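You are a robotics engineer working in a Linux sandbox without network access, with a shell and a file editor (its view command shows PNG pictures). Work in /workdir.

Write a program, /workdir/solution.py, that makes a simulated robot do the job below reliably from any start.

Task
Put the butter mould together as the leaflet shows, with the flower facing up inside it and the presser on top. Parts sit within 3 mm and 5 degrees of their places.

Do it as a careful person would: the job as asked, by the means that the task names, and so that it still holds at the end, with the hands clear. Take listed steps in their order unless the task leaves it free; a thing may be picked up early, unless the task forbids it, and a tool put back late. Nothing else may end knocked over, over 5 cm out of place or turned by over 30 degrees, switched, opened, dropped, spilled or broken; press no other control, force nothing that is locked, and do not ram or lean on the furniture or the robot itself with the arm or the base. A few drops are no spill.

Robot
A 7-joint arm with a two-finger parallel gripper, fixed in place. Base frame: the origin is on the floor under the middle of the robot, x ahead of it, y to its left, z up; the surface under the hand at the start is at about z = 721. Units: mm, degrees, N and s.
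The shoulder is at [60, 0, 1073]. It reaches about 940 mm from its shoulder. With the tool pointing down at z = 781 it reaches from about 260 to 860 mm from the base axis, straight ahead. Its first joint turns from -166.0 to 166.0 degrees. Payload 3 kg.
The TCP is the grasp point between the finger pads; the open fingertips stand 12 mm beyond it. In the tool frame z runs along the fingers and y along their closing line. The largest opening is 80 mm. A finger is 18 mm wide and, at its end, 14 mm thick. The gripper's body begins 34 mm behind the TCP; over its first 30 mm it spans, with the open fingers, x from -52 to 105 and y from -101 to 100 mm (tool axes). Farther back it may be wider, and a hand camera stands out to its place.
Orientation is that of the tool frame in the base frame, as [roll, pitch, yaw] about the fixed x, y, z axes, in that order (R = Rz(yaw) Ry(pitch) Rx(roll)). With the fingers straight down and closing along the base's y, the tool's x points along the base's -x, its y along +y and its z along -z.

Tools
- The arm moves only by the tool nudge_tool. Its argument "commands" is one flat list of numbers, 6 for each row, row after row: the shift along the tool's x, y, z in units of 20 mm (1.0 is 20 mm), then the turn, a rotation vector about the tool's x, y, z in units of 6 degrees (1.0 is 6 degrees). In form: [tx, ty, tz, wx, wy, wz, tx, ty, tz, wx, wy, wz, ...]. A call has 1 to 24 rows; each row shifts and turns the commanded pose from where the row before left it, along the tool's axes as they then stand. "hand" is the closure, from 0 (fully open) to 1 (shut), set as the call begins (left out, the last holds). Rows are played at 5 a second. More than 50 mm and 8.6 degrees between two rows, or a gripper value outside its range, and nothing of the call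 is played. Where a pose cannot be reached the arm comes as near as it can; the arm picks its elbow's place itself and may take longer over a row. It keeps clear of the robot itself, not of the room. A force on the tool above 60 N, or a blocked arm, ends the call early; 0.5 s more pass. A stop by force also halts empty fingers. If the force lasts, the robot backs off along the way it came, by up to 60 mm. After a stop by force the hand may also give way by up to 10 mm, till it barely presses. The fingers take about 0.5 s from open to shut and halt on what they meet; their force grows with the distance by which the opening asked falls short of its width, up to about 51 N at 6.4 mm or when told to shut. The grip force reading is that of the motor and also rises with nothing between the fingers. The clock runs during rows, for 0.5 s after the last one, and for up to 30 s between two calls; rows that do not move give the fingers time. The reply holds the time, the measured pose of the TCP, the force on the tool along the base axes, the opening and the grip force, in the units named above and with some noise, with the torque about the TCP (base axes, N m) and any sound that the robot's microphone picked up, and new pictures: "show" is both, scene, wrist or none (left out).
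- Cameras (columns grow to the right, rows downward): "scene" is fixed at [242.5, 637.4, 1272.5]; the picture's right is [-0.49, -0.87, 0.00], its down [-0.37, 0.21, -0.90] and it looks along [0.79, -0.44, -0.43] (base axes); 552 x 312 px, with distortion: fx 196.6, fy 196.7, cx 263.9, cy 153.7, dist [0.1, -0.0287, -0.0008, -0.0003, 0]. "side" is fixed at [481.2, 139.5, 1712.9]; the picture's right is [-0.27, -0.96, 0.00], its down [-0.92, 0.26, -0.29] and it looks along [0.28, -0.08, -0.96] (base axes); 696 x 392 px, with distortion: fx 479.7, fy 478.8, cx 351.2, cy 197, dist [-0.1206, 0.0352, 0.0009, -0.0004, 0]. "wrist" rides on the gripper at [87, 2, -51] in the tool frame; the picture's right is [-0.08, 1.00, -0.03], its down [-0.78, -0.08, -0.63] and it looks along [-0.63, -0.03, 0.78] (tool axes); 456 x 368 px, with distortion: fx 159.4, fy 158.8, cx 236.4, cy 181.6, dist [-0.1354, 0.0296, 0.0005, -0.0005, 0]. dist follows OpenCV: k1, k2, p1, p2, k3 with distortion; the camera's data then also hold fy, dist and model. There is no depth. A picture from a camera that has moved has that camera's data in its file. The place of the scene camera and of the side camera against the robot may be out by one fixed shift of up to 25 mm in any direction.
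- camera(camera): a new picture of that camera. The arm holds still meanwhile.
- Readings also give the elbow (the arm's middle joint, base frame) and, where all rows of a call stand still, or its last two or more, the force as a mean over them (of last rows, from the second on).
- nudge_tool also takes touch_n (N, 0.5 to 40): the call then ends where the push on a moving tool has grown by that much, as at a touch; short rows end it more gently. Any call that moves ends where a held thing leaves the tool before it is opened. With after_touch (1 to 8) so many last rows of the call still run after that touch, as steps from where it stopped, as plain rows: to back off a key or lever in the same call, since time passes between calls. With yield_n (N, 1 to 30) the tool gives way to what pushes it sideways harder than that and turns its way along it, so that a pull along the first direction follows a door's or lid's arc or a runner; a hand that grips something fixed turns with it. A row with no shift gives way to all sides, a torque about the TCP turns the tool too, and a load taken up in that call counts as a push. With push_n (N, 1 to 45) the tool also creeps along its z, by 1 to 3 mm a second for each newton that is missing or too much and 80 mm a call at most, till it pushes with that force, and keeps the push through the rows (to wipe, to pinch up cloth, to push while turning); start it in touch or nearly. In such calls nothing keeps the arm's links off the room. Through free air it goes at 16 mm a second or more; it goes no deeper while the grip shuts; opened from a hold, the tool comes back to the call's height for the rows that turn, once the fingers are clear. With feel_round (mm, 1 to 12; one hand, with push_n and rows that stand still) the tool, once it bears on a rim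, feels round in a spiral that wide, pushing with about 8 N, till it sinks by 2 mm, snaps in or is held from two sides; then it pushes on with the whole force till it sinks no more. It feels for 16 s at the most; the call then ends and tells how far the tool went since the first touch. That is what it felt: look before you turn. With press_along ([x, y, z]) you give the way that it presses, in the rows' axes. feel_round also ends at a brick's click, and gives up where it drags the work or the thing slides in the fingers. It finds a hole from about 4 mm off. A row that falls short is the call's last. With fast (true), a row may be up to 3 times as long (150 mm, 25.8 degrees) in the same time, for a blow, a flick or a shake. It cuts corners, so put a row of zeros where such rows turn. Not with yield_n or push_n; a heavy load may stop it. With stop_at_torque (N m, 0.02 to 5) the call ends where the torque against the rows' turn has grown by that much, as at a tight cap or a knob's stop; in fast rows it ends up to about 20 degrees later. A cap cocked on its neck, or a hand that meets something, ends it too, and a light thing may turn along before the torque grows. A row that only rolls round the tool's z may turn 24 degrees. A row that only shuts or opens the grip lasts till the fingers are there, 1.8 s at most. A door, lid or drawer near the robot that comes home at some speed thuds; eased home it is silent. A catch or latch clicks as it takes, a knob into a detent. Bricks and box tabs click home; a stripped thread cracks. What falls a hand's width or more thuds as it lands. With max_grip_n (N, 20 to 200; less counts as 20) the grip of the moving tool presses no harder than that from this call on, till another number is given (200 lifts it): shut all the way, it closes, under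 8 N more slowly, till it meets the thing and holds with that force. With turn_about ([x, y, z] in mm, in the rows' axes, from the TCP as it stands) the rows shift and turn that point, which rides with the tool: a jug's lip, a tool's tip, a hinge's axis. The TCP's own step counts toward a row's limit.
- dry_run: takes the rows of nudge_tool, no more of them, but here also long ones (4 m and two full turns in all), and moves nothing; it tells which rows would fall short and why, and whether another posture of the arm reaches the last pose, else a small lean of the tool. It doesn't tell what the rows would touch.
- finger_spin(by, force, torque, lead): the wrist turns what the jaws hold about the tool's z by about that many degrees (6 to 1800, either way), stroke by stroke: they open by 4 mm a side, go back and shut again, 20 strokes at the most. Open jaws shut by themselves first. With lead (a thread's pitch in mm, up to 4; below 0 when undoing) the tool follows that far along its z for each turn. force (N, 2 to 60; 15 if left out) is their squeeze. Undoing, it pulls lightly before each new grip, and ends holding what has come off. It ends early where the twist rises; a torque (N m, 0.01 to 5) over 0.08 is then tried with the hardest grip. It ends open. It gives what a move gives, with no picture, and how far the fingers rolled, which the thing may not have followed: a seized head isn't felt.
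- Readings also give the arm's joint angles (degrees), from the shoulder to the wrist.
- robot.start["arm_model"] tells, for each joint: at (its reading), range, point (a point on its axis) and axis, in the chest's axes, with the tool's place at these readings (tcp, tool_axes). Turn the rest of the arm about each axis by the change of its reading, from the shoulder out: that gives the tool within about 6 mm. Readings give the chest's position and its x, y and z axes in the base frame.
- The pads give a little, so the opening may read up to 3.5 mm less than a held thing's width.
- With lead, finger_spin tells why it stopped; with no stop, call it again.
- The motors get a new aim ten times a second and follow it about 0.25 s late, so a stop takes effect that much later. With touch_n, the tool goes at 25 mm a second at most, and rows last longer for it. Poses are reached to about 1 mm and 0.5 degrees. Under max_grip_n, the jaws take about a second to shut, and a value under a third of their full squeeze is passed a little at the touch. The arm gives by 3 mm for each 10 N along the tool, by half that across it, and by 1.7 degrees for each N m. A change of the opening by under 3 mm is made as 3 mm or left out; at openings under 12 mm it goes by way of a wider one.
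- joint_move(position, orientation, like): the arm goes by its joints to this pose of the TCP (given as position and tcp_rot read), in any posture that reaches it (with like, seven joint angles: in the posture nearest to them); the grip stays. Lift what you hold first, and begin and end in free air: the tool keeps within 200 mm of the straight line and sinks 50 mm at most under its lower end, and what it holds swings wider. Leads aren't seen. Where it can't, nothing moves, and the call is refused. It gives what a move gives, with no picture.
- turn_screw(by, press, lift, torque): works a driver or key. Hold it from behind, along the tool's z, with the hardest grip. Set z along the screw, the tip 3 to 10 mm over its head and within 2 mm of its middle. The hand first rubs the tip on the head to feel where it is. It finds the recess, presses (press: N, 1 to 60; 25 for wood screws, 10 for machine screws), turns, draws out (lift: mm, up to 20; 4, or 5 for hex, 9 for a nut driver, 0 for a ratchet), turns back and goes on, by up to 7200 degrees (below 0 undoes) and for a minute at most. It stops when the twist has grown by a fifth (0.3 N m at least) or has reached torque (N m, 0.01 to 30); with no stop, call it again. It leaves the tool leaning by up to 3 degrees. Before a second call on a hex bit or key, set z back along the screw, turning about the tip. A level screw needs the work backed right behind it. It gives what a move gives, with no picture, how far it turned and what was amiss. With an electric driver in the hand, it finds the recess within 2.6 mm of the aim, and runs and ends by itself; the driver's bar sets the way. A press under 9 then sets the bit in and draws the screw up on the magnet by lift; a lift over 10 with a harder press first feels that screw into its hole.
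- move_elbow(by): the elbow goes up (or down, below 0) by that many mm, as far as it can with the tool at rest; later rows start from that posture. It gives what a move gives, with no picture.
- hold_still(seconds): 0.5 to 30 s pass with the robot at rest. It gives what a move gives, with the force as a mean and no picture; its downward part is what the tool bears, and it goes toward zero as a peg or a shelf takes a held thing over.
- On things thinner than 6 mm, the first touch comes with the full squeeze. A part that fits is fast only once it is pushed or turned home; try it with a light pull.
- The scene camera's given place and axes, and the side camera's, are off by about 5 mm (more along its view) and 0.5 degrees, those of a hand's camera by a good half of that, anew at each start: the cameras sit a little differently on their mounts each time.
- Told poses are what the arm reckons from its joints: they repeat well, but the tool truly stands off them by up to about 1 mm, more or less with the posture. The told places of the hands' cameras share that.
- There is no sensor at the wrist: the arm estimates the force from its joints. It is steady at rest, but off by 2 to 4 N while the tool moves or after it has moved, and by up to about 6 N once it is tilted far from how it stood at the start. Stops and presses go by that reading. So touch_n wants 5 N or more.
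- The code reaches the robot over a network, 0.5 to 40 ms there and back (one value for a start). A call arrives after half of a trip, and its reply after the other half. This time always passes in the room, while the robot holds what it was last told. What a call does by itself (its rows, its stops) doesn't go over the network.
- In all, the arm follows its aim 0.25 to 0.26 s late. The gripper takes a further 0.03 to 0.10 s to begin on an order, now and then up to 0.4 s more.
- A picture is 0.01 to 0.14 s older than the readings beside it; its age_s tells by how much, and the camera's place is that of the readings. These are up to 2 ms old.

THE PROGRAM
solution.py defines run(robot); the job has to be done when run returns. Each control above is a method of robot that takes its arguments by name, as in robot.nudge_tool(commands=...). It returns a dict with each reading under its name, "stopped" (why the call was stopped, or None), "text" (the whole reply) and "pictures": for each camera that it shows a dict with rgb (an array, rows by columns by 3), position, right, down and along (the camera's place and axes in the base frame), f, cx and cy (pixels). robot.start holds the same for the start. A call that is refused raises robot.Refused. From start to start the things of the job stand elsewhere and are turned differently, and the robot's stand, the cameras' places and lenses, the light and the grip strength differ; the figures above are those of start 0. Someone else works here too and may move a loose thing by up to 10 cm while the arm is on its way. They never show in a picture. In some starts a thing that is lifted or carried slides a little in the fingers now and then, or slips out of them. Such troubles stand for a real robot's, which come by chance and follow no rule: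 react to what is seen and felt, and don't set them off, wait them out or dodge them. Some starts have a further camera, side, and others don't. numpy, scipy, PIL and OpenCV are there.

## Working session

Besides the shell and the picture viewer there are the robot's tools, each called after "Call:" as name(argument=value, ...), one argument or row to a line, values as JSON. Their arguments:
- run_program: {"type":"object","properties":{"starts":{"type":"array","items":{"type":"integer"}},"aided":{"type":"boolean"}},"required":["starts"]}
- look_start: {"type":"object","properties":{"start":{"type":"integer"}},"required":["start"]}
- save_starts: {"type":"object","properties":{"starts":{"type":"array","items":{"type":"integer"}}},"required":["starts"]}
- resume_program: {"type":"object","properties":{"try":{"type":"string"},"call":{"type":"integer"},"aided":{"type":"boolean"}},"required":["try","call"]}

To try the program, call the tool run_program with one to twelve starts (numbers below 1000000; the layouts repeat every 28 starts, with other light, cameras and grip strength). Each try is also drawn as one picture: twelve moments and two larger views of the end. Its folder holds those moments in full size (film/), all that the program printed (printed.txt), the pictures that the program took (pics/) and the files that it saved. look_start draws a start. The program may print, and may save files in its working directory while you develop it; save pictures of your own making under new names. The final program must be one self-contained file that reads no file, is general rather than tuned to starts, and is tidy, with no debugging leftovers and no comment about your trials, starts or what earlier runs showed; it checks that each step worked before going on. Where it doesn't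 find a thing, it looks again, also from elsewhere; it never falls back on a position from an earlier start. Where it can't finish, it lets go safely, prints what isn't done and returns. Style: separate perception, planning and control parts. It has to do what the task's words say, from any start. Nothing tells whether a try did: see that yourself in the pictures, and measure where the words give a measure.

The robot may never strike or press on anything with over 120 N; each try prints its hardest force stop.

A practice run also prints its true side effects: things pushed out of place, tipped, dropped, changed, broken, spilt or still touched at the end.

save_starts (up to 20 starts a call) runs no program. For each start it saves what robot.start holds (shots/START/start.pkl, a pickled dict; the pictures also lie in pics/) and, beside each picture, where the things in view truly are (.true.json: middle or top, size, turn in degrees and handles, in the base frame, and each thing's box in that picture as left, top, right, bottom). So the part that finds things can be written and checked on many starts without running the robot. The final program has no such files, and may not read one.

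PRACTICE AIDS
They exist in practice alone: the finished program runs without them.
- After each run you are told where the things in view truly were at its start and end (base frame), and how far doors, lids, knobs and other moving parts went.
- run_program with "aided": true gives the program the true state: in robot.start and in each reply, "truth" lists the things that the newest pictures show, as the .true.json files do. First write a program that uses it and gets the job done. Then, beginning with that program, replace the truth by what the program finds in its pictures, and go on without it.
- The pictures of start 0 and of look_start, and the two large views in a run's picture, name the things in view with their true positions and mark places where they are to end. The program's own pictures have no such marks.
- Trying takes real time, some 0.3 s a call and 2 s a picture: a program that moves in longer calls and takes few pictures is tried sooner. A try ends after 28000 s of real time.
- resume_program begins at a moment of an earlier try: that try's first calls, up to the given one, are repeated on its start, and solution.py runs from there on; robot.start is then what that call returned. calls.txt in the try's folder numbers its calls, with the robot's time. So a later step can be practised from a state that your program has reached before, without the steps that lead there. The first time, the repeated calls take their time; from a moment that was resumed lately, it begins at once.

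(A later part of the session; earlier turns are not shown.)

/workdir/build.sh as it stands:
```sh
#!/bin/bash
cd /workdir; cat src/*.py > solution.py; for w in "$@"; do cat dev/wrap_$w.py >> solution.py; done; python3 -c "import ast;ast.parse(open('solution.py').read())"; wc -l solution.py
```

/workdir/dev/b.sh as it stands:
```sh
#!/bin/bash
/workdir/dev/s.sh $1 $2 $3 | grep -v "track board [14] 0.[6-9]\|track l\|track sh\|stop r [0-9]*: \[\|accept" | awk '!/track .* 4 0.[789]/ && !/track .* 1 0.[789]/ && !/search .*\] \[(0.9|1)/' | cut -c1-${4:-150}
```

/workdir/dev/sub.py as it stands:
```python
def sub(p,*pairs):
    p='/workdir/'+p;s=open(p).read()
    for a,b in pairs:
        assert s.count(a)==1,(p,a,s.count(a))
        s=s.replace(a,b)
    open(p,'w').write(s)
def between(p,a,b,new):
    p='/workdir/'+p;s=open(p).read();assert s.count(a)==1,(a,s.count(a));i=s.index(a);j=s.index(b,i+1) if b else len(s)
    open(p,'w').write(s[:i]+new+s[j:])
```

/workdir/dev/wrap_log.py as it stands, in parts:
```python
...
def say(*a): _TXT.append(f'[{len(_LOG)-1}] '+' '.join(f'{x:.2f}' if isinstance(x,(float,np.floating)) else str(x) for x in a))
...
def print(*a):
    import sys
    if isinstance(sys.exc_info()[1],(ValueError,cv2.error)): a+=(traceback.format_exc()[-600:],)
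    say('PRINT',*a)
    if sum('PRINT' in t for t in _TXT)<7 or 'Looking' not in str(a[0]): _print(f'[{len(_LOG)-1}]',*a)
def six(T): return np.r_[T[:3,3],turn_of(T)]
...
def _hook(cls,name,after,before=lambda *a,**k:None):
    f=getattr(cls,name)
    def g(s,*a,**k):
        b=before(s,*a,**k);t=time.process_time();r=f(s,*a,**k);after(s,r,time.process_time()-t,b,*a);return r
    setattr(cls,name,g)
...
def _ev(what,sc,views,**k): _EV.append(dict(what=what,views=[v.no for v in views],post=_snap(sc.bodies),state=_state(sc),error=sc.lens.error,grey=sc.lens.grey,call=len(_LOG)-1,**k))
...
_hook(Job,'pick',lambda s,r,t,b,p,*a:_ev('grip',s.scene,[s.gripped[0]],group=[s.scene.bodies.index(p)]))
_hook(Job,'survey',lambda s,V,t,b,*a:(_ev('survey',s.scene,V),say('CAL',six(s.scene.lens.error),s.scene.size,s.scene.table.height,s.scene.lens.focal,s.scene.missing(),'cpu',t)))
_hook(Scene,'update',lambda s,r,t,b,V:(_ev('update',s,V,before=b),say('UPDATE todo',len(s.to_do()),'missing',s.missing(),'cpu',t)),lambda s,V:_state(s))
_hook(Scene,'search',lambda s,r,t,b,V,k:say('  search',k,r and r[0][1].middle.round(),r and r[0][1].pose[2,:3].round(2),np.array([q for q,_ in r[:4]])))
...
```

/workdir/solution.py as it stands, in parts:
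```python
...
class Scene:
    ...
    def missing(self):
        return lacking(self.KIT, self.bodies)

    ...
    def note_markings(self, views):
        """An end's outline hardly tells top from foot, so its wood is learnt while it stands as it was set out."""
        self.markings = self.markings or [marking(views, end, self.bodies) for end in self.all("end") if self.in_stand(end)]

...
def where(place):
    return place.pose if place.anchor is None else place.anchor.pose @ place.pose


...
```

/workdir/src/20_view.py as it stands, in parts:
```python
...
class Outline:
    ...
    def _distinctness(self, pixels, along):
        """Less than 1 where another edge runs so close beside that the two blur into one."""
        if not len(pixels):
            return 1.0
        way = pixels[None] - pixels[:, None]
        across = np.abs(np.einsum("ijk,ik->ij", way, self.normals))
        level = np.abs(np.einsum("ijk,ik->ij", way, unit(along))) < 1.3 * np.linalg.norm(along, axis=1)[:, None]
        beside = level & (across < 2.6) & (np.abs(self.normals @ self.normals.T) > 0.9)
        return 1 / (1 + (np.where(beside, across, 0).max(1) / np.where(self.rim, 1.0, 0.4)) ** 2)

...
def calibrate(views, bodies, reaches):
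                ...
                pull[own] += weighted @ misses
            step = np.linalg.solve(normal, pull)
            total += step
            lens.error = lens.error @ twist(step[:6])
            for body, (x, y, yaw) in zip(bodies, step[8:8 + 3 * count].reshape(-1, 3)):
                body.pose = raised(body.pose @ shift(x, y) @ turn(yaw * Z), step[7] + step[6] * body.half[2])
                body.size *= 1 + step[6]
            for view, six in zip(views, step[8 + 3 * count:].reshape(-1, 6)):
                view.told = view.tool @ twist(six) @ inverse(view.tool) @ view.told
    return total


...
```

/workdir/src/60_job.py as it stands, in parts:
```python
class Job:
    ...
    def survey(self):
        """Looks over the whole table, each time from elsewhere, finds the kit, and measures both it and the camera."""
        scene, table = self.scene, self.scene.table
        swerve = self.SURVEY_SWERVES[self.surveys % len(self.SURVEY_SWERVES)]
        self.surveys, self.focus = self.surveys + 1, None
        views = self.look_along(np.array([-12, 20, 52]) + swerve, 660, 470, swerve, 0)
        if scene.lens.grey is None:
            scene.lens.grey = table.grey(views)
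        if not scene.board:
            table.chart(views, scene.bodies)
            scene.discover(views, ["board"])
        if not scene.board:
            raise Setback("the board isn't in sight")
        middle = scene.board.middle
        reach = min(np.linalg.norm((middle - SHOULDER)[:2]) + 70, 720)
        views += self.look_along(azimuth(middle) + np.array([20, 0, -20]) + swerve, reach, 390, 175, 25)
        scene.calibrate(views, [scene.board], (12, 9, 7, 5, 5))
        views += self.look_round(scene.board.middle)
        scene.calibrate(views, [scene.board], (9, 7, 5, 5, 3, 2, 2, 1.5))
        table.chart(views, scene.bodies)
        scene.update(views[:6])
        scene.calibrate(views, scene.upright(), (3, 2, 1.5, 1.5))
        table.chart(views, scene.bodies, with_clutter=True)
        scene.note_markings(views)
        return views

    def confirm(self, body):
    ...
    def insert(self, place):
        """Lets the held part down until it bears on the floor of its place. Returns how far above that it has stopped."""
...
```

View /workdir/v/a.png

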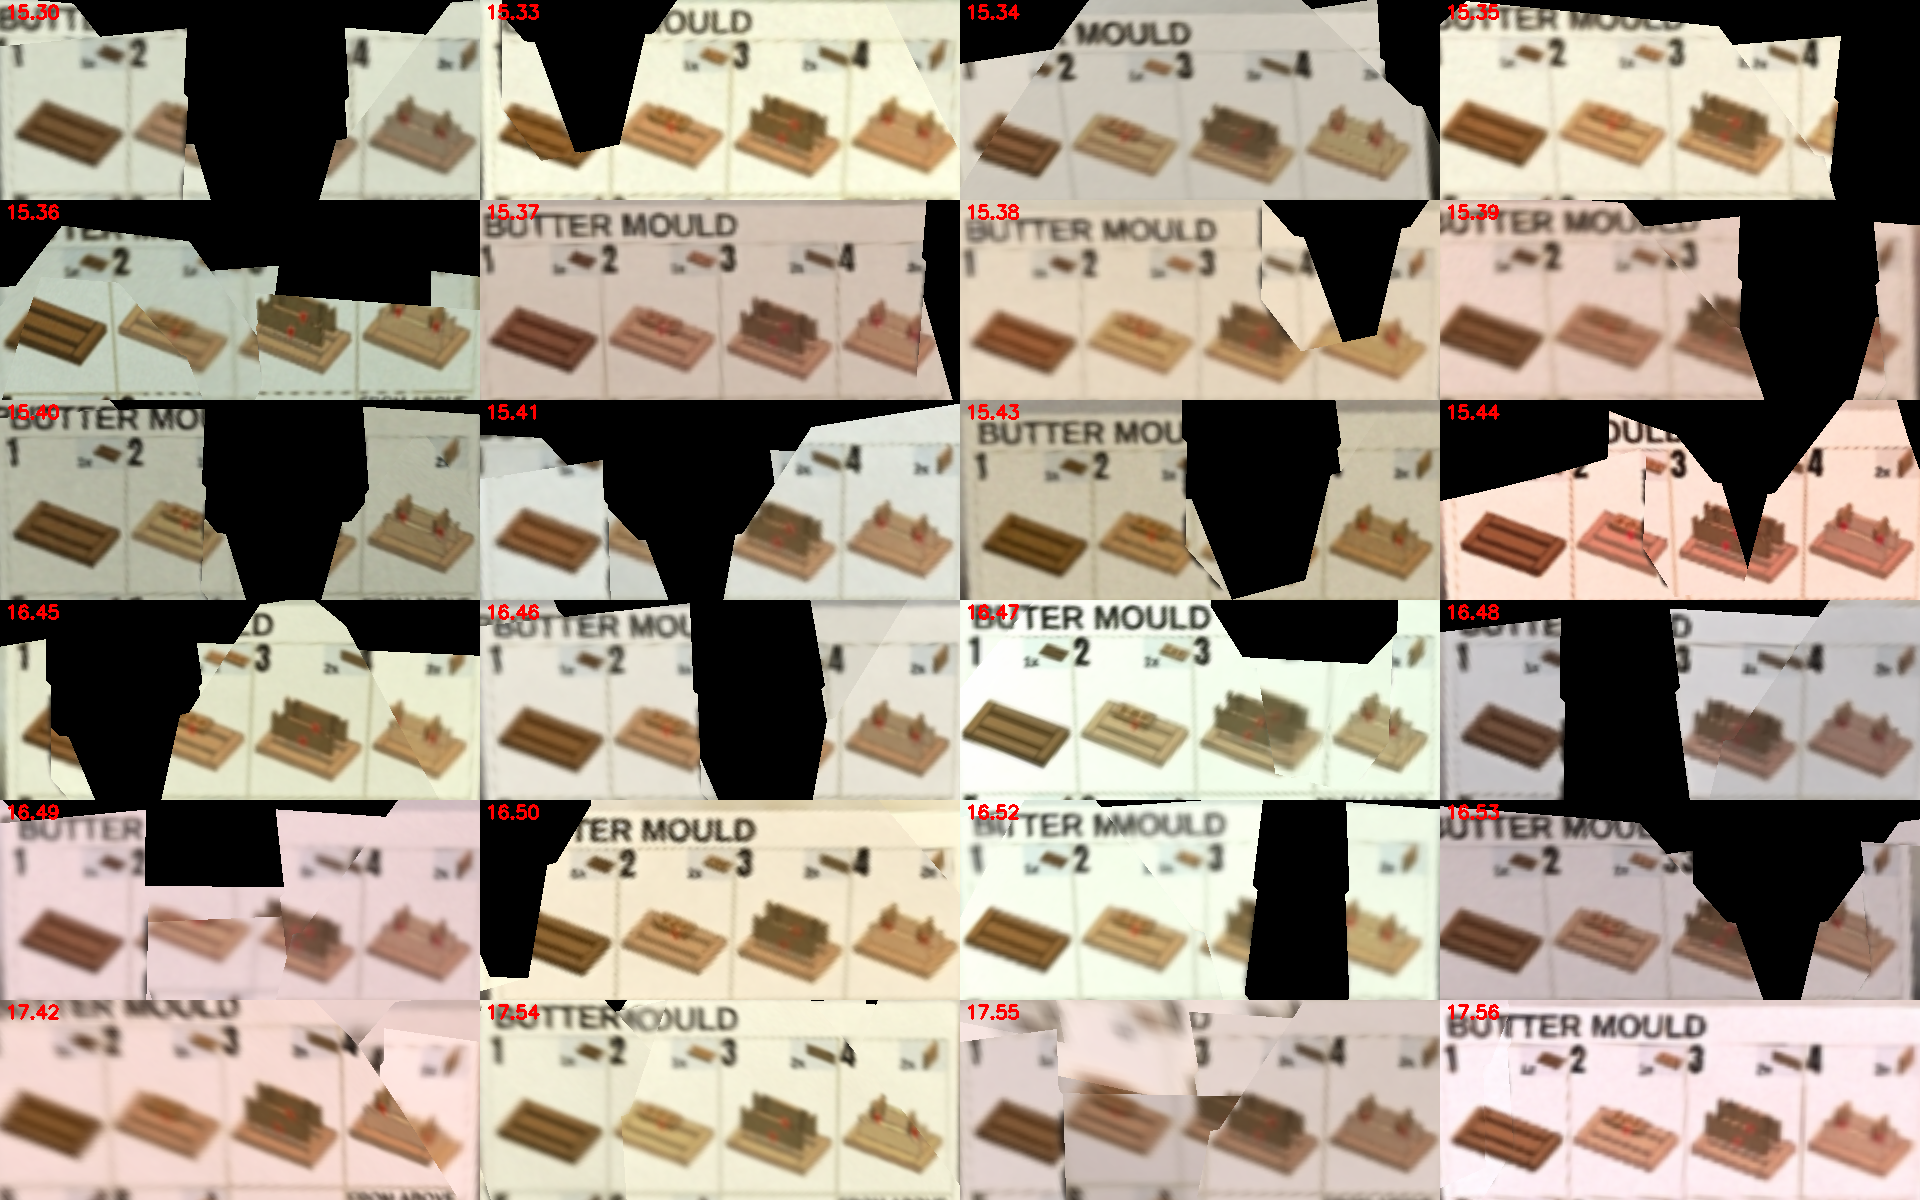

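```bash
cd /workdir && cat > /tmp/e.py <<'E'
import sys; sys.path.insert(0,'/workdir/dev')
from sub import *
sub('src/60_job.py',('''        scene.note_markings(views)
        return views
''','''        scene.note_markings(views)
'''))
sub('src/20_view.py',('''view.told
    return total
''','''view.told
'''),
('''        across = np.abs(np.einsum("ijk,ik->ij", way, self.normals))
''','''        aside = np.abs(np.einsum("ijk,ik->ij", way, self.normals))
'''),
('level & (across < 2.6)','level & (aside < 2.6)'),
('np.where(beside, across, 0)','np.where(beside, aside, 0)'))
between('dev/wrap_log.py',"_hook(Job,'survey'","_hook(Scene,'update'","""_hook(Scene,'note_markings',lambda s,r,t,b,V:(_ev('survey',s,V),say('CAL',six(s.lens.error),s.size,s.table.height,s.lens.focal,s.missing())))
""")
E
python3 /tmp/e.py && ./build.sh && python3 - <<'E'
import ast,re,collections
s=open('/workdir/solution.py').read();t=ast.parse(s)
words=collections.Counter(re.findall(r'[A-Za-z_]\w*',s))
names=set()
for n in ast.walk(t):
    if isinstance(n,(ast.FunctionDef,ast.ClassDef)): names.add(n.name)
    if isinstance(n,ast.Name) and isinstance(n.ctx,ast.Store): names.add(n.id)
    if isinstance(n,ast.Attribute) and isinstance(n.ctx,ast.Store): names.add(n.attr)
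print('once:',[n for n in names if words[n]<2])
for f in ast.walk(t):
    if isinstance(f,ast.FunctionDef):
        st={n.id for n in ast.walk(f) if isinstance(n,ast.Name) and isinstance(n.ctx,ast.Store)}|{a.arg for a in f.args.args}
        ld={n.id for n in ast.walk(f) if isinstance(n,ast.Name) and isinstance(n.ctx,ast.Load)}
        if st-ld-{'_','self'}: print(f.name,st-ld-{'_','self'})
print('longest line',max(map(len,s.splitlines())))
E
grep -n -i "truth\|pickle\|open(\|print(\|trial\|debug\|sleep\|start [0-9]" solution.py
```

```text
1847 solution.py
once: ['run']
longest line 137
1833:                print(f"Looking again: {trouble}.")
1843:        print("Not done:", ", ".join(self.scene.to_do()) or "the last check")
```

Call:
run_program(
  starts=[100,101,102,103,104,105,106,107,108,109,110,111],
)

```text
start 100: the program ran to its end; ended at 281 s after 116 calls; force stops 0; side effects: none; picture: runs/018_start100/film.png
truly, at the start (base frame, mm): mould board middle [561.0, 140.0, 725.0], turned -24.0 degrees; mould side middle [618.0, 317.0, 753.0], turned 168.0 degrees; mould end middle [765.0, -21.0, 748.0], turned 115.0 degrees; mould yoke middle [626.0, -175.0, 735.0], turned 21.0 degrees; mould side middle [630.0, 375.0, 753.0], turned -12.0 degrees; mould end middle [790.0, -75.0, 748.0], turned 115.0 degrees; mould yoke middle [667.0, -66.0, 735.0], turned -139.0 degrees; flower plate middle [798.0, 131.0, 722.0], turned -11.0 degrees; butter presser middle [493.0, -35.0, 755.0], turned 7.0 degrees; stoneware butter crock middle [720.0, -407.0, 764.0], turned -144.0 degrees
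truly, at the end (base frame, mm): mould board middle [561.0, 140.0, 725.0], turned -24.0 degrees; mould side middle [573.0, 169.0, 759.0], turned 156.0 degrees; mould end middle [611.0, 118.0, 764.0], turned 156.0 degrees; mould yoke middle [629.0, 110.0, 784.0], turned -24.0 degrees; mould side middle [548.0, 112.0, 759.0], turned -24.0 degrees; mould end middle [510.0, 162.0, 764.0], turned 156.0 degrees; mould yoke middle [492.0, 171.0, 784.0], turned -24.0 degrees; flower plate middle [561.0, 140.0, 744.0], turned 156.0 degrees; butter presser middle [562.0, 140.0, 792.0], turned -24.0 degrees; short drying stand middle [777.0, -47.0, 723.0], turned -65.0 degrees; long drying stand middle [625.0, 347.0, 723.0], turned -12.0 degrees; butter mould leaflet middle [984.0, 154.0, 848.0], turned -85.0 degrees

start 101: the program ran to its end; ended at 288 s after 116 calls; force stops 0; side effects: none; picture: runs/018_start101/film.png
truly, at the start (base frame, mm): mould board middle [650.0, -46.0, 723.0], turned -164.0 degrees; mould side middle [621.0, 123.0, 750.0], turned 162.0 degrees; mould end middle [726.0, -209.0, 745.0], turned 97.0 degrees; mould yoke middle [832.0, -76.0, 733.0], turned -45.0 degrees; mould side middle [639.0, 179.0, 750.0], turned -18.0 degrees; mould end middle [732.0, -267.0, 745.0], turned 97.0 degrees; mould yoke middle [546.0, -211.0, 733.0], turned -21.0 degrees; flower plate middle [837.0, 148.0, 720.0], turned 170.0 degrees; butter presser middle [615.0, -298.0, 752.0], turned 82.0 degrees; short drying stand middle [729.0, -238.0, 721.0], turned -83.0 degrees
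truly, at the end (base frame, mm): mould board middle [650.0, -46.0, 723.0], turned -165.0 degrees; mould side middle [659.0, -75.0, 756.0], turned 15.0 degrees; mould end middle [702.0, -32.0, 761.0], turned -164.0 degrees; mould yoke middle [580.0, -66.0, 781.0], turned 15.0 degrees; mould side middle [642.0, -17.0, 756.0], turned -164.0 degrees; mould end middle [599.0, -60.0, 761.0], turned 16.0 degrees; mould yoke middle [721.0, -26.0, 781.0], turned 16.0 degrees; flower plate middle [651.0, -45.0, 741.0], turned 16.0 degrees; butter presser middle [651.0, -46.0, 789.0], turned 15.0 degrees; short drying stand middle [729.0, -238.0, 721.0], turned -83.0 degrees; long drying stand middle [630.0, 151.0, 721.0], turned -18.0 degrees; butter mould leaflet middle [1011.0, -79.0, 854.0], turned -96.0 degrees

start 102: the program ran to its end; ended at 388 s after 160 calls; force stops 0; side effects: none; picture: runs/018_start102/film.png
truly, at the start (base frame, mm): mould board middle [603.0, 190.0, 732.0], turned 165.0 degrees; mould side middle [735.0, 349.0, 758.0], turned -173.0 degrees; mould end middle [792.0, -27.0, 753.0], turned 89.0 degrees; mould yoke middle [574.0, 35.0, 741.0], turned -108.0 degrees; mould side middle [728.0, 405.0, 758.0], turned 7.0 degrees; mould end middle [791.0, -83.0, 753.0], turned 89.0 degrees; mould yoke middle [709.0, -203.0, 741.0], turned 137.0 degrees; flower plate middle [826.0, 188.0, 729.0], turned -177.0 degrees; butter presser middle [782.0, 104.0, 760.0], turned 140.0 degrees
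truly, at the end (base frame, mm): mould board middle [602.0, 190.0, 732.0], turned 165.0 degrees; mould side middle [609.0, 218.0, 764.0], turned 165.0 degrees; mould end middle [652.0, 176.0, 768.0], turned 165.0 degrees; mould yoke middle [534.0, 209.0, 788.0], turned -15.0 degrees; mould side middle [594.0, 162.0, 764.0], turned -15.0 degrees; mould end middle [551.0, 204.0, 768.0], turned 165.0 degrees; mould yoke middle [670.0, 172.0, 788.0], turned 165.0 degrees; flower plate middle [601.0, 191.0, 749.0], turned -15.0 degrees; butter presser middle [602.0, 191.0, 796.0], turned 165.0 degrees; short drying stand middle [792.0, -50.0, 730.0], turned -91.0 degrees; long drying stand middle [732.0, 377.0, 730.0], turned 7.0 degrees; butter mould leaflet middle [989.0, 90.0, 861.0], turned -96.0 degrees
Looking again: the end doesn't go in.

start 103: the program ran to its end; ended at 275 s after 116 calls; force stops 0; side effects: none; picture: runs/018_start103/film.png
truly, at the start (base frame, mm): mould board middle [671.0, 119.0, 737.0], turned -80.0 degrees; mould side middle [575.0, 313.0, 764.0], turned 174.0 degrees; mould end middle [723.0, -64.0, 760.0], turned 83.0 degrees; mould yoke middle [726.0, -175.0, 747.0], turned -85.0 degrees; mould side middle [581.0, 371.0, 764.0], turned -6.0 degrees; mould end middle [716.0, -122.0, 760.0], turned 83.0 degrees; mould yoke middle [583.0, -55.0, 747.0], turned -48.0 degrees; flower plate middle [794.0, 201.0, 734.0], turned -90.0 degrees; butter presser middle [846.0, 20.0, 766.0], turned -85.0 degrees; long drying stand middle [578.0, 342.0, 735.0], turned -6.0 degrees
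truly, at the end (base frame, mm): mould board middle [670.0, 120.0, 737.0], turned -80.0 degrees; mould side middle [641.0, 115.0, 770.0], turned -80.0 degrees; mould end middle [680.0, 68.0, 775.0], turned 100.0 degrees; mould yoke middle [683.0, 48.0, 795.0], turned -80.0 degrees; mould side middle [700.0, 125.0, 770.0], turned 100.0 degrees; mould end middle [661.0, 173.0, 775.0], turned 100.0 degrees; mould yoke middle [658.0, 191.0, 795.0], turned 100.0 degrees; flower plate middle [671.0, 120.0, 756.0], turned -80.0 degrees; butter presser middle [671.0, 120.0, 803.0], turned -80.0 degrees; short drying stand middle [720.0, -93.0, 735.0], turned -97.0 degrees; long drying stand middle [578.0, 342.0, 735.0], turned -6.0 degrees; butter mould leaflet middle [989.0, 142.0, 859.0], turned -78.0 degrees

start 104: the program ran to its end; ended at 438 s after 177 calls; force stops 0; side effects: none; picture: runs/018_start104/film.png
truly, at the start (base frame, mm): mould board middle [603.0, 119.0, 728.0], turned -173.0 degrees; mould side middle [763.0, 266.0, 756.0], turned 155.0 degrees; mould end middle [833.0, -81.0, 751.0], turned 95.0 degrees; mould yoke middle [746.0, -237.0, 738.0], turned 94.0 degrees; mould side middle [789.0, 320.0, 756.0], turned -25.0 degrees; mould end middle [838.0, -141.0, 751.0], turned 95.0 degrees; mould yoke middle [521.0, -210.0, 738.0], turned 41.0 degrees; flower plate middle [634.0, -96.0, 725.0], turned 166.0 degrees; butter presser middle [785.0, 99.0, 758.0], turned -96.0 degrees; long drying stand middle [776.0, 293.0, 726.0], turned -25.0 degrees
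truly, at the end (base frame, mm): mould board middle [603.0, 120.0, 728.0], turned -174.0 degrees; mould side middle [606.0, 90.0, 762.0], turned 6.0 degrees; mould end middle [658.0, 126.0, 767.0], turned -174.0 degrees; mould yoke middle [528.0, 112.0, 788.0], turned -174.0 degrees; mould side middle [600.0, 151.0, 762.0], turned -174.0 degrees; mould end middle [548.0, 114.0, 767.0], turned -173.0 degrees; mould yoke middle [678.0, 129.0, 788.0], turned -174.0 degrees; flower plate middle [603.0, 121.0, 747.0], turned -173.0 degrees; butter presser middle [603.0, 120.0, 796.0], turned -173.0 degrees; short drying stand middle [835.0, -110.0, 726.0], turned -85.0 degrees; long drying stand middle [776.0, 292.0, 726.0], turned -25.0 degrees; butter mould leaflet middle [1031.0, 36.0, 845.0], turned -93.0 degrees
Looking again: the end has slipped out of the fingers.
Looking again: the yoke has slipped out of the fingers.
Looking again: the yoke is not where it was.

start 105: the program ran to its end; ended at 267 s after 112 calls; force stops 0; side effects: none; picture: runs/018_start105/film.png
truly, at the start (base frame, mm): mould board middle [599.0, 11.0, 738.0], turned -101.0 degrees; mould side middle [683.0, 206.0, 765.0], turned 158.0 degrees; mould end middle [746.0, -58.0, 760.0], turned 55.0 degrees; mould yoke middle [528.0, -271.0, 747.0], turned -138.0 degrees; mould side middle [705.0, 260.0, 765.0], turned -22.0 degrees; mould end middle [713.0, -105.0, 760.0], turned 55.0 degrees; mould yoke middle [670.0, -230.0, 747.0], turned 134.0 degrees; flower plate middle [854.0, 51.0, 735.0], turned 56.0 degrees; butter presser middle [855.0, -69.0, 766.0], turned -8.0 degrees; long drying stand middle [694.0, 233.0, 736.0], turned -22.0 degrees
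truly, at the end (base frame, mm): mould board middle [599.0, 11.0, 738.0], turned -101.0 degrees; mould side middle [628.0, 6.0, 770.0], turned 79.0 degrees; mould end middle [610.0, 63.0, 775.0], turned 79.0 degrees; mould yoke middle [614.0, 82.0, 795.0], turned -101.0 degrees; mould side middle [570.0, 17.0, 770.0], turned -101.0 degrees; mould end middle [589.0, -41.0, 775.0], turned -101.0 degrees; mould yoke middle [585.0, -59.0, 795.0], turned -101.0 degrees; flower plate middle [599.0, 11.0, 756.0], turned 79.0 degrees; butter presser middle [599.0, 10.0, 803.0], turned -101.0 degrees; short drying stand middle [729.0, -81.0, 736.0], turned -125.0 degrees; long drying stand middle [694.0, 233.0, 736.0], turned -22.0 degrees; butter mould leaflet middle [1049.0, 37.0, 861.0], turned -89.0 degrees

start 106: the program ran to its end; ended at 271 s after 113 calls; force stops 0; side effects: none; picture: runs/018_start106/film.png
truly, at the start (base frame, mm): mould board middle [590.0, 13.0, 730.0], turned 157.0 degrees; mould side middle [624.0, 234.0, 758.0], turned -146.0 degrees; mould end middle [775.0, -55.0, 753.0], turned 107.0 degrees; mould yoke middle [788.0, -271.0, 740.0], turned -98.0 degrees; mould side middle [590.0, 283.0, 758.0], turned 34.0 degrees; mould end middle [793.0, -112.0, 753.0], turned 107.0 degrees; mould yoke middle [539.0, -138.0, 740.0], turned -161.0 degrees; flower plate middle [783.0, 160.0, 727.0], turned -110.0 degrees; butter presser middle [663.0, -172.0, 760.0], turned -10.0 degrees; long drying stand middle [607.0, 258.0, 728.0], turned 34.0 degrees
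truly, at the end (base frame, mm): mould board middle [590.0, 13.0, 730.0], turned 157.0 degrees; mould side middle [602.0, 42.0, 764.0], turned 157.0 degrees; mould end middle [640.0, -9.0, 769.0], turned 157.0 degrees; mould yoke middle [660.0, -17.0, 790.0], turned -23.0 degrees; mould side middle [578.0, -16.0, 764.0], turned -23.0 degrees; mould end middle [539.0, 34.0, 769.0], turned 157.0 degrees; mould yoke middle [521.0, 43.0, 790.0], turned -23.0 degrees; flower plate middle [591.0, 13.0, 749.0], turned -23.0 degrees; butter presser middle [591.0, 13.0, 798.0], turned -23.0 degrees; short drying stand middle [784.0, -83.0, 728.0], turned -73.0 degrees; long drying stand middle [607.0, 258.0, 728.0], turned 34.0 degrees; butter mould leaflet middle [1001.0, -91.0, 841.0], turned -96.0 degrees

start 107: the program ran to its end; ended at 424 s after 185 calls; force stops 0; side effects: none; picture: runs/018_start107/film.png
truly, at the start (base frame, mm): mould board middle [545.0, 345.0, 730.0], turned 107.0 degrees; mould side middle [556.0, 587.0, 758.0], turned 179.0 degrees; mould end middle [680.0, 154.0, 753.0], turned 55.0 degrees; mould yoke middle [553.0, 94.0, 740.0], turned 179.0 degrees; mould side middle [557.0, 647.0, 758.0], turned -1.0 degrees; mould end middle [646.0, 105.0, 753.0], turned 55.0 degrees; mould yoke middle [430.0, 98.0, 740.0], turned 168.0 degrees; flower plate middle [722.0, 411.0, 727.0], turned -62.0 degrees; butter presser middle [733.0, 230.0, 760.0], turned -116.0 degrees; stoneware butter crock middle [688.0, -183.0, 767.0], turned -47.0 degrees; short drying stand middle [663.0, 129.0, 728.0], turned -125.0 degrees
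truly, at the end (base frame, mm): mould board middle [545.0, 346.0, 730.0], turned 107.0 degrees; mould side middle [574.0, 355.0, 764.0], turned 107.0 degrees; mould end middle [561.0, 293.0, 769.0], turned 107.0 degrees; mould yoke middle [480.0, -121.0, 740.0], turned 70.0 degrees; mould side middle [515.0, 337.0, 764.0], turned -73.0 degrees; mould end middle [528.0, 398.0, 769.0], turned 107.0 degrees; mould yoke middle [567.0, 275.0, 790.0], turned 107.0 degrees; flower plate middle [545.0, 346.0, 749.0], turned -73.0 degrees; butter presser middle [545.0, 345.0, 798.0], turned 107.0 degrees; short drying stand middle [664.0, 130.0, 728.0], turned -125.0 degrees; butter mould leaflet middle [898.0, 468.0, 845.0], turned -81.0 degrees; long drying stand middle [556.0, 617.0, 728.0], turned -1.0 degrees

start 108: the program ran to its end; ended at 312 s after 126 calls; force stops 0; side effects: none; picture: runs/018_start108/film.png
truly, at the start (base frame, mm): mould board middle [586.0, 94.0, 724.0], turned 71.0 degrees; mould side middle [545.0, 306.0, 750.0], turned -143.0 degrees; mould end middle [738.0, -40.0, 746.0], turned 125.0 degrees; mould yoke middle [609.0, -92.0, 733.0], turned -60.0 degrees; mould side middle [510.0, 351.0, 750.0], turned 37.0 degrees; mould end middle [770.0, -87.0, 746.0], turned 125.0 degrees; mould yoke middle [568.0, -172.0, 733.0], turned -90.0 degrees; flower plate middle [781.0, 253.0, 721.0], turned -143.0 degrees; butter presser middle [797.0, 103.0, 752.0], turned 19.0 degrees; long drying stand middle [527.0, 329.0, 722.0], turned 37.0 degrees
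truly, at the end (base frame, mm): mould board middle [586.0, 94.0, 724.0], turned 71.0 degrees; mould side middle [558.0, 104.0, 756.0], turned -109.0 degrees; mould end middle [604.0, 143.0, 761.0], turned -109.0 degrees; mould yoke middle [562.0, 26.0, 781.0], turned 71.0 degrees; mould side middle [614.0, 84.0, 756.0], turned 71.0 degrees; mould end middle [569.0, 45.0, 761.0], turned -109.0 degrees; mould yoke middle [609.0, 161.0, 781.0], turned -109.0 degrees; flower plate middle [586.0, 94.0, 742.0], turned -109.0 degrees; butter presser middle [585.0, 94.0, 788.0], turned -109.0 degrees; short drying stand middle [754.0, -63.0, 722.0], turned -55.0 degrees; long drying stand middle [527.0, 329.0, 722.0], turned 37.0 degrees; butter mould leaflet middle [990.0, 155.0, 855.0], turned -84.0 degrees
Looking again: the presser has slipped out of the fingers.

start 109: the program ran to its end; ended at 300 s after 124 calls; force stops 0; side effects: none; picture: runs/018_start109/film.png
truly, at the start (base frame, mm): mould board middle [653.0, 150.0, 736.0], turned -70.0 degrees; mould side middle [700.0, 347.0, 763.0], turned 166.0 degrees; mould end middle [741.0, -6.0, 758.0], turned 105.0 degrees; mould yoke middle [562.0, -75.0, 746.0], turned -67.0 degrees; mould side middle [714.0, 404.0, 763.0], turned -14.0 degrees; mould end middle [756.0, -62.0, 758.0], turned 105.0 degrees; mould yoke middle [786.0, 163.0, 746.0], turned -19.0 degrees; flower plate middle [717.0, 501.0, 733.0], turned -158.0 degrees; butter presser middle [445.0, 100.0, 765.0], turned 86.0 degrees; short drying stand middle [749.0, -34.0, 734.0], turned -75.0 degrees; long drying stand middle [707.0, 376.0, 734.0], turned -14.0 degrees
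truly, at the end (base frame, mm): mould board middle [657.0, 152.0, 736.0], turned -70.0 degrees; mould side middle [686.0, 162.0, 769.0], turned 110.0 degrees; mould end middle [639.0, 202.0, 774.0], turned 109.0 degrees; mould yoke middle [632.0, 221.0, 794.0], turned -70.0 degrees; mould side middle [628.0, 141.0, 769.0], turned -70.0 degrees; mould end middle [676.0, 101.0, 774.0], turned 110.0 degrees; mould yoke middle [682.0, 83.0, 794.0], turned -70.0 degrees; flower plate middle [656.0, 152.0, 754.0], turned 110.0 degrees; butter presser middle [656.0, 150.0, 802.0], turned 110.0 degrees; long drying stand middle [707.0, 376.0, 734.0], turned -14.0 degrees; short drying stand middle [749.0, -34.0, 734.0], turned -75.0 degrees; butter mould leaflet middle [984.0, 154.0, 861.0], turned -89.0 degrees

start 110: the program ran to its end; ended at 342 s after 132 calls; force stops 0; side effects: none; picture: runs/018_start110/film.png
truly, at the start (base frame, mm): mould board middle [595.0, 271.0, 725.0], turned 1.0 degrees; mould side middle [568.0, 454.0, 751.0], turned -179.0 degrees; mould end middle [732.0, 106.0, 746.0], turned 91.0 degrees; mould yoke middle [664.0, 104.0, 734.0], turned -171.0 degrees; mould side middle [567.0, 510.0, 751.0], turned 1.0 degrees; mould end middle [733.0, 50.0, 746.0], turned 91.0 degrees; mould yoke middle [468.0, 49.0, 734.0], turned 74.0 degrees; flower plate middle [787.0, 320.0, 722.0], turned -13.0 degrees; butter presser middle [767.0, 218.0, 753.0], turned -125.0 degrees; stoneware butter crock middle [653.0, -240.0, 765.0], turned -40.0 degrees
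truly, at the end (base frame, mm): mould board middle [596.0, 272.0, 725.0], turned 0.0 degrees; mould side middle [596.0, 301.0, 757.0], turned -180.0 degrees; mould end middle [545.0, 272.0, 761.0], turned 0.0 degrees; mould yoke middle [527.0, 272.0, 781.0], turned -179.0 degrees; mould side middle [597.0, 243.0, 757.0], turned 0.0 degrees; mould end middle [648.0, 272.0, 761.0], turned 1.0 degrees; mould yoke middle [666.0, 273.0, 781.0], turned -180.0 degrees; flower plate middle [597.0, 273.0, 743.0], turned -180.0 degrees; butter presser middle [597.0, 272.0, 788.0], turned 1.0 degrees; short drying stand middle [733.0, 78.0, 723.0], turned -89.0 degrees; long drying stand middle [567.0, 483.0, 723.0], turned 1.0 degrees; butter mould leaflet middle [993.0, 258.0, 852.0], turned -90.0 degrees
Looking again: the yoke doesn't seem to sit right.
Looking again: the presser has slipped out of the fingers.

start 111: the program ran to its end; ended at 461 s after 198 calls; force stops 0; side effects: none; picture: runs/018_start111/film.png
truly, at the start (base frame, mm): mould board middle [664.0, 26.0, 722.0], turned 77.0 degrees; mould side middle [647.0, 230.0, 749.0], turned 156.0 degrees; mould end middle [740.0, -182.0, 744.0], turned 117.0 degrees; mould yoke middle [839.0, 74.0, 732.0], turned 74.0 degrees; mould side middle [671.0, 283.0, 749.0], turned -24.0 degrees; mould end middle [766.0, -234.0, 744.0], turned 117.0 degrees; mould yoke middle [489.0, -145.0, 732.0], turned -34.0 degrees; flower plate middle [846.0, 215.0, 719.0], turned 95.0 degrees; butter presser middle [801.0, -59.0, 751.0], turned 93.0 degrees; short drying stand middle [753.0, -208.0, 720.0], turned -63.0 degrees
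truly, at the end (base frame, mm): mould board middle [663.0, 27.0, 722.0], turned 77.0 degrees; mould side middle [693.0, 20.0, 755.0], turned 77.0 degrees; mould end middle [675.0, 79.0, 760.0], turned -103.0 degrees; mould yoke middle [647.0, -44.0, 780.0], turned -103.0 degrees; mould side middle [634.0, 34.0, 755.0], turned -103.0 degrees; mould end middle [651.0, -25.0, 760.0], turned -103.0 degrees; mould yoke middle [681.0, 98.0, 780.0], turned -103.0 degrees; flower plate middle [663.0, 27.0, 740.0], turned -103.0 degrees; butter presser middle [664.0, 28.0, 788.0], turned 77.0 degrees; long drying stand middle [659.0, 257.0, 720.0], turned -24.0 degrees; short drying stand middle [753.0, -208.0, 720.0], turned -63.0 degrees; butter mould leaflet middle [1008.0, 38.0, 843.0], turned -93.0 degrees
```

View /workdir/runs/018_start107/film.png

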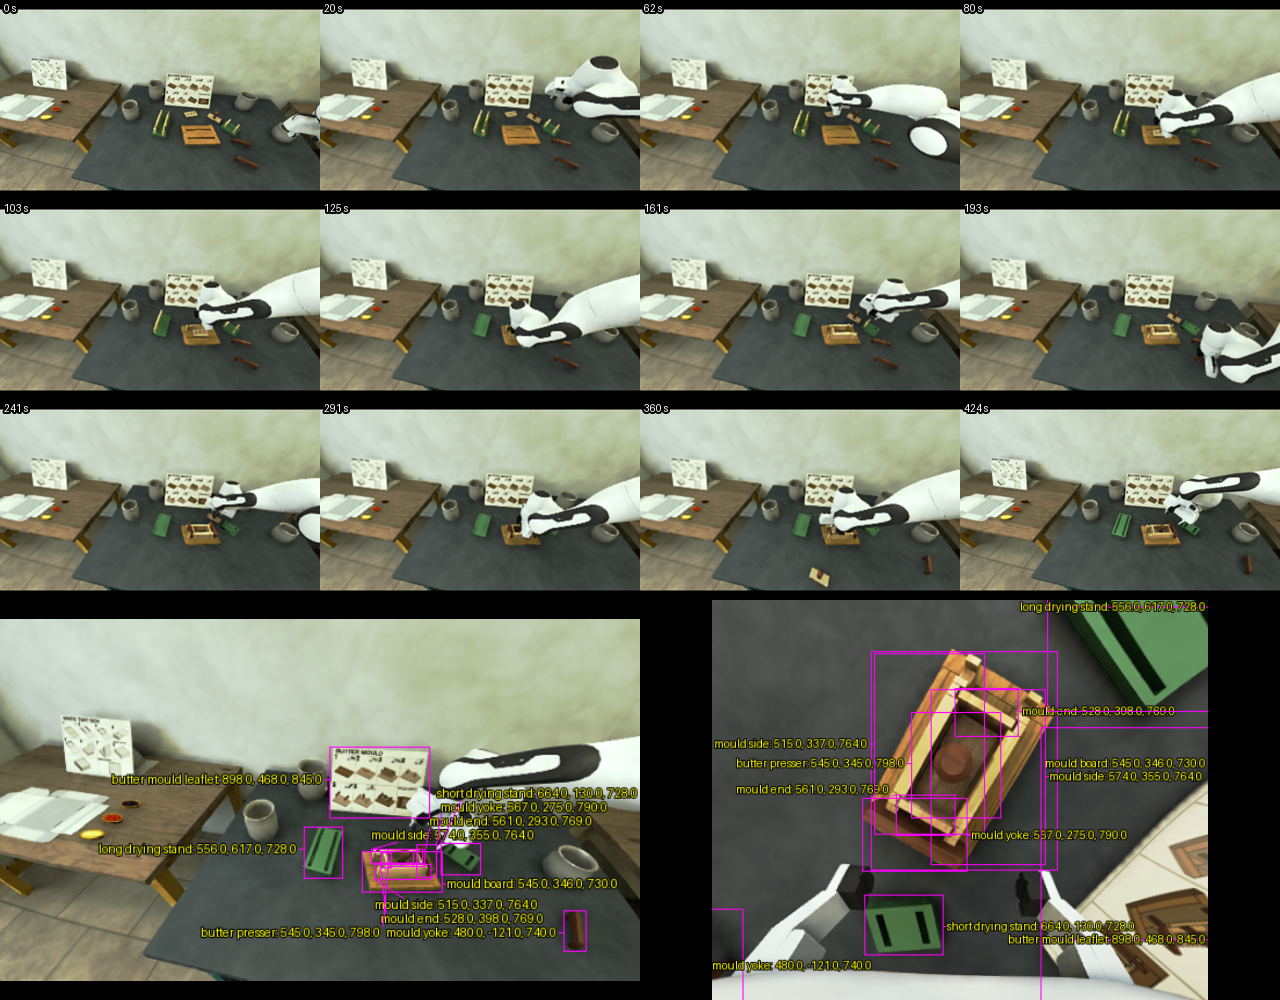

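```bash
cd /workdir && cp solution.py v/final_018.py && ./build.sh log; ls runs/018_start107 runs/018_start107/pics | head -30; head -c 600 runs/018_start107/calls.txt
```

```text
1913 solution.py
runs/018_start107:
calls.txt
film
film.png
pics
printed.txt
solution.py

runs/018_start107/pics:
000_scene.json
000_scene.png
000_side.json
000_side.png
000_wrist.json
000_wrist.png
001_wrist.json
001_wrist.png
002_wrist.json
002_wrist.png
003_wrist.json
003_wrist.png
005_wrist.json
005_wrist.png
006_wrist.json
006_wrist.png
008_wrist.json
008_wrist.png
009_wrist.json
009_wrist.png
011_wrist.json
1 0.9 s nudge_tool
2 3.2 s nudge_tool
3 6.0 s nudge_tool
4 8.8 s nudge_tool
5 15.2 s nudge_tool
6 17.7 s nudge_tool
7 20.3 s nudge_tool
8 23.0 s nudge_tool
9 26.6 s nudge_tool
10 30.8 s nudge_tool
11 34.2 s nudge_tool
12 57.1 s dry_run
13 62.5 s nudge_tool
14 64.0 s nudge_tool
15 64.8 s nudge_tool
16 68.3 s nudge_tool
17 69.5 s nudge_tool
18 70.6 s nudge_tool
19 73.0 s nudge_tool
20 74.8 s nudge_tool
21 75.9 s nudge_tool
22 77.4 s nudge_tool
23 78.5 s nudge_tool
24 80.3 s nudge_tool
25 81.4 s dry_run
26 85.0 s nudge_tool
27 85.7 s nudge_tool
28 89.3 s nudge_tool
29 90.4 s nudge_tool
30 91.6 s 
```

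Call:
run_program(
  starts=[107,111,102,110],
  aided=true,
)

```text
start 107: the program ran to its end; ended at 269 s after 115 calls; force stops 0; side effects: none; picture: runs/019_start107/film.png
truly, at the start (base frame, mm): mould board middle [545.0, 345.0, 730.0], turned 107.0 degrees; mould side middle [556.0, 587.0, 758.0], turned 179.0 degrees; mould end middle [680.0, 154.0, 753.0], turned 55.0 degrees; mould yoke middle [553.0, 94.0, 740.0], turned 179.0 degrees; mould side middle [557.0, 647.0, 758.0], turned -1.0 degrees; mould end middle [646.0, 105.0, 753.0], turned 55.0 degrees; mould yoke middle [430.0, 98.0, 740.0], turned 168.0 degrees; flower plate middle [722.0, 411.0, 727.0], turned -62.0 degrees; butter presser middle [733.0, 230.0, 760.0], turned -116.0 degrees; stoneware butter crock middle [688.0, -183.0, 767.0], turned -47.0 degrees; short drying stand middle [663.0, 129.0, 728.0], turned -125.0 degrees
truly, at the end (base frame, mm): mould board middle [545.0, 345.0, 730.0], turned 107.0 degrees; mould side middle [575.0, 354.0, 764.0], turned 107.0 degrees; mould end middle [562.0, 293.0, 769.0], turned 107.0 degrees; mould yoke middle [568.0, 274.0, 790.0], turned 107.0 degrees; mould side middle [516.0, 336.0, 764.0], turned -73.0 degrees; mould end middle [530.0, 397.0, 769.0], turned 107.0 degrees; mould yoke middle [524.0, 416.0, 790.0], turned 107.0 degrees; flower plate middle [545.0, 345.0, 749.0], turned -73.0 degrees; butter presser middle [546.0, 345.0, 798.0], turned -73.0 degrees; short drying stand middle [665.0, 129.0, 728.0], turned -123.0 degrees; long drying stand middle [556.0, 617.0, 728.0], turned -1.0 degrees; butter mould leaflet middle [898.0, 468.0, 845.0], turned -81.0 degrees
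calls 116 cpu 45

start 111: the program ran to its end; ended at 306 s after 130 calls; force stops 0; side effects: none; picture: runs/019_start111/film.png
truly, at the start (base frame, mm): mould board middle [664.0, 26.0, 722.0], turned 77.0 degrees; mould side middle [647.0, 230.0, 749.0], turned 156.0 degrees; mould end middle [740.0, -182.0, 744.0], turned 117.0 degrees; mould yoke middle [839.0, 74.0, 732.0], turned 74.0 degrees; mould side middle [671.0, 283.0, 749.0], turned -24.0 degrees; mould end middle [766.0, -234.0, 744.0], turned 117.0 degrees; mould yoke middle [489.0, -145.0, 732.0], turned -34.0 degrees; flower plate middle [846.0, 215.0, 719.0], turned 95.0 degrees; butter presser middle [801.0, -59.0, 751.0], turned 93.0 degrees; short drying stand middle [753.0, -208.0, 720.0], turned -63.0 degrees
truly, at the end (base frame, mm): mould board middle [664.0, 26.0, 722.0], turned 76.0 degrees; mould side middle [693.0, 19.0, 755.0], turned 76.0 degrees; mould end middle [677.0, 78.0, 760.0], turned -103.0 degrees; mould yoke middle [648.0, -45.0, 780.0], turned -103.0 degrees; mould side middle [635.0, 33.0, 755.0], turned -103.0 degrees; mould end middle [651.0, -26.0, 760.0], turned -104.0 degrees; mould yoke middle [681.0, 97.0, 780.0], turned -104.0 degrees; flower plate middle [664.0, 26.0, 740.0], turned -104.0 degrees; butter presser middle [665.0, 27.0, 788.0], turned 77.0 degrees; long drying stand middle [659.0, 257.0, 720.0], turned -24.0 degrees; short drying stand middle [753.0, -208.0, 720.0], turned -63.0 degrees; butter mould leaflet middle [1008.0, 38.0, 843.0], turned -93.0 degrees
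calls 131 cpu 47

start 102: the program ran to its end; ended at 466 s after 197 calls; force stops 0; side effects: none; picture: runs/019_start102/film.png
truly, at the start (base frame, mm): mould board middle [603.0, 190.0, 732.0], turned 165.0 degrees; mould side middle [735.0, 349.0, 758.0], turned -173.0 degrees; mould end middle [792.0, -27.0, 753.0], turned 89.0 degrees; mould yoke middle [574.0, 35.0, 741.0], turned -108.0 degrees; mould side middle [728.0, 405.0, 758.0], turned 7.0 degrees; mould end middle [791.0, -83.0, 753.0], turned 89.0 degrees; mould yoke middle [709.0, -203.0, 741.0], turned 137.0 degrees; flower plate middle [826.0, 188.0, 729.0], turned -177.0 degrees; butter presser middle [782.0, 104.0, 760.0], turned 140.0 degrees
truly, at the end (base frame, mm): mould board middle [602.0, 190.0, 732.0], turned 165.0 degrees; mould side middle [610.0, 218.0, 764.0], turned 165.0 degrees; mould end middle [652.0, 177.0, 768.0], turned 165.0 degrees; mould yoke middle [534.0, 209.0, 788.0], turned -15.0 degrees; mould side middle [595.0, 162.0, 764.0], turned -15.0 degrees; mould end middle [552.0, 204.0, 768.0], turned 165.0 degrees; mould yoke middle [671.0, 172.0, 788.0], turned 165.0 degrees; flower plate middle [601.0, 191.0, 749.0], turned -15.0 degrees; butter presser middle [602.0, 190.0, 796.0], turned 165.0 degrees; short drying stand middle [792.0, -53.0, 730.0], turned -92.0 degrees; long drying stand middle [732.0, 377.0, 730.0], turned 7.0 degrees; butter mould leaflet middle [989.0, 90.0, 861.0], turned -96.0 degrees
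[87] Looking again: the end doesn't go in.
[124] Looking again: the end doesn't go in.
calls 198 cpu 59

start 110: the program ran to its end; ended at 562 s after 211 calls; force stops 0; side effects: none; picture: runs/019_start110/film.png
truly, at the start (base frame, mm): mould board middle [595.0, 271.0, 725.0], turned 1.0 degrees; mould side middle [568.0, 454.0, 751.0], turned -179.0 degrees; mould end middle [732.0, 106.0, 746.0], turned 91.0 degrees; mould yoke middle [664.0, 104.0, 734.0], turned -171.0 degrees; mould side middle [567.0, 510.0, 751.0], turned 1.0 degrees; mould end middle [733.0, 50.0, 746.0], turned 91.0 degrees; mould yoke middle [468.0, 49.0, 734.0], turned 74.0 degrees; flower plate middle [787.0, 320.0, 722.0], turned -13.0 degrees; butter presser middle [767.0, 218.0, 753.0], turned -125.0 degrees; stoneware butter crock middle [653.0, -240.0, 765.0], turned -40.0 degrees
truly, at the end (base frame, mm): mould board middle [595.0, 272.0, 725.0], turned 1.0 degrees; mould side middle [596.0, 243.0, 757.0], turned 1.0 degrees; mould end middle [544.0, 271.0, 761.0], turned -179.0 degrees; mould yoke middle [525.0, 271.0, 781.0], turned -179.0 degrees; mould side middle [594.0, 301.0, 757.0], turned -179.0 degrees; mould end middle [647.0, 273.0, 761.0], turned 1.0 degrees; mould yoke middle [665.0, 273.0, 781.0], turned 2.0 degrees; flower plate middle [596.0, 273.0, 743.0], turned -179.0 degrees; butter presser middle [595.0, 271.0, 788.0], turned 1.0 degrees; short drying stand middle [733.0, 78.0, 723.0], turned -89.0 degrees; long drying stand middle [567.0, 484.0, 723.0], turned 1.0 degrees; butter mould leaflet middle [993.0, 258.0, 852.0], turned -90.0 degrees
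[33] Looking again: the side has slipped out of the fingers.
[67] Looking again: the side has slipped out of the fingers.
[78] Looking again: the arm didn't get there (stopped in row 3: the held thing left the tool; the commanded pose is now the measured one).
[79] Looking again: the side has slipped out of the fingers.
calls 212 cpu 100
```

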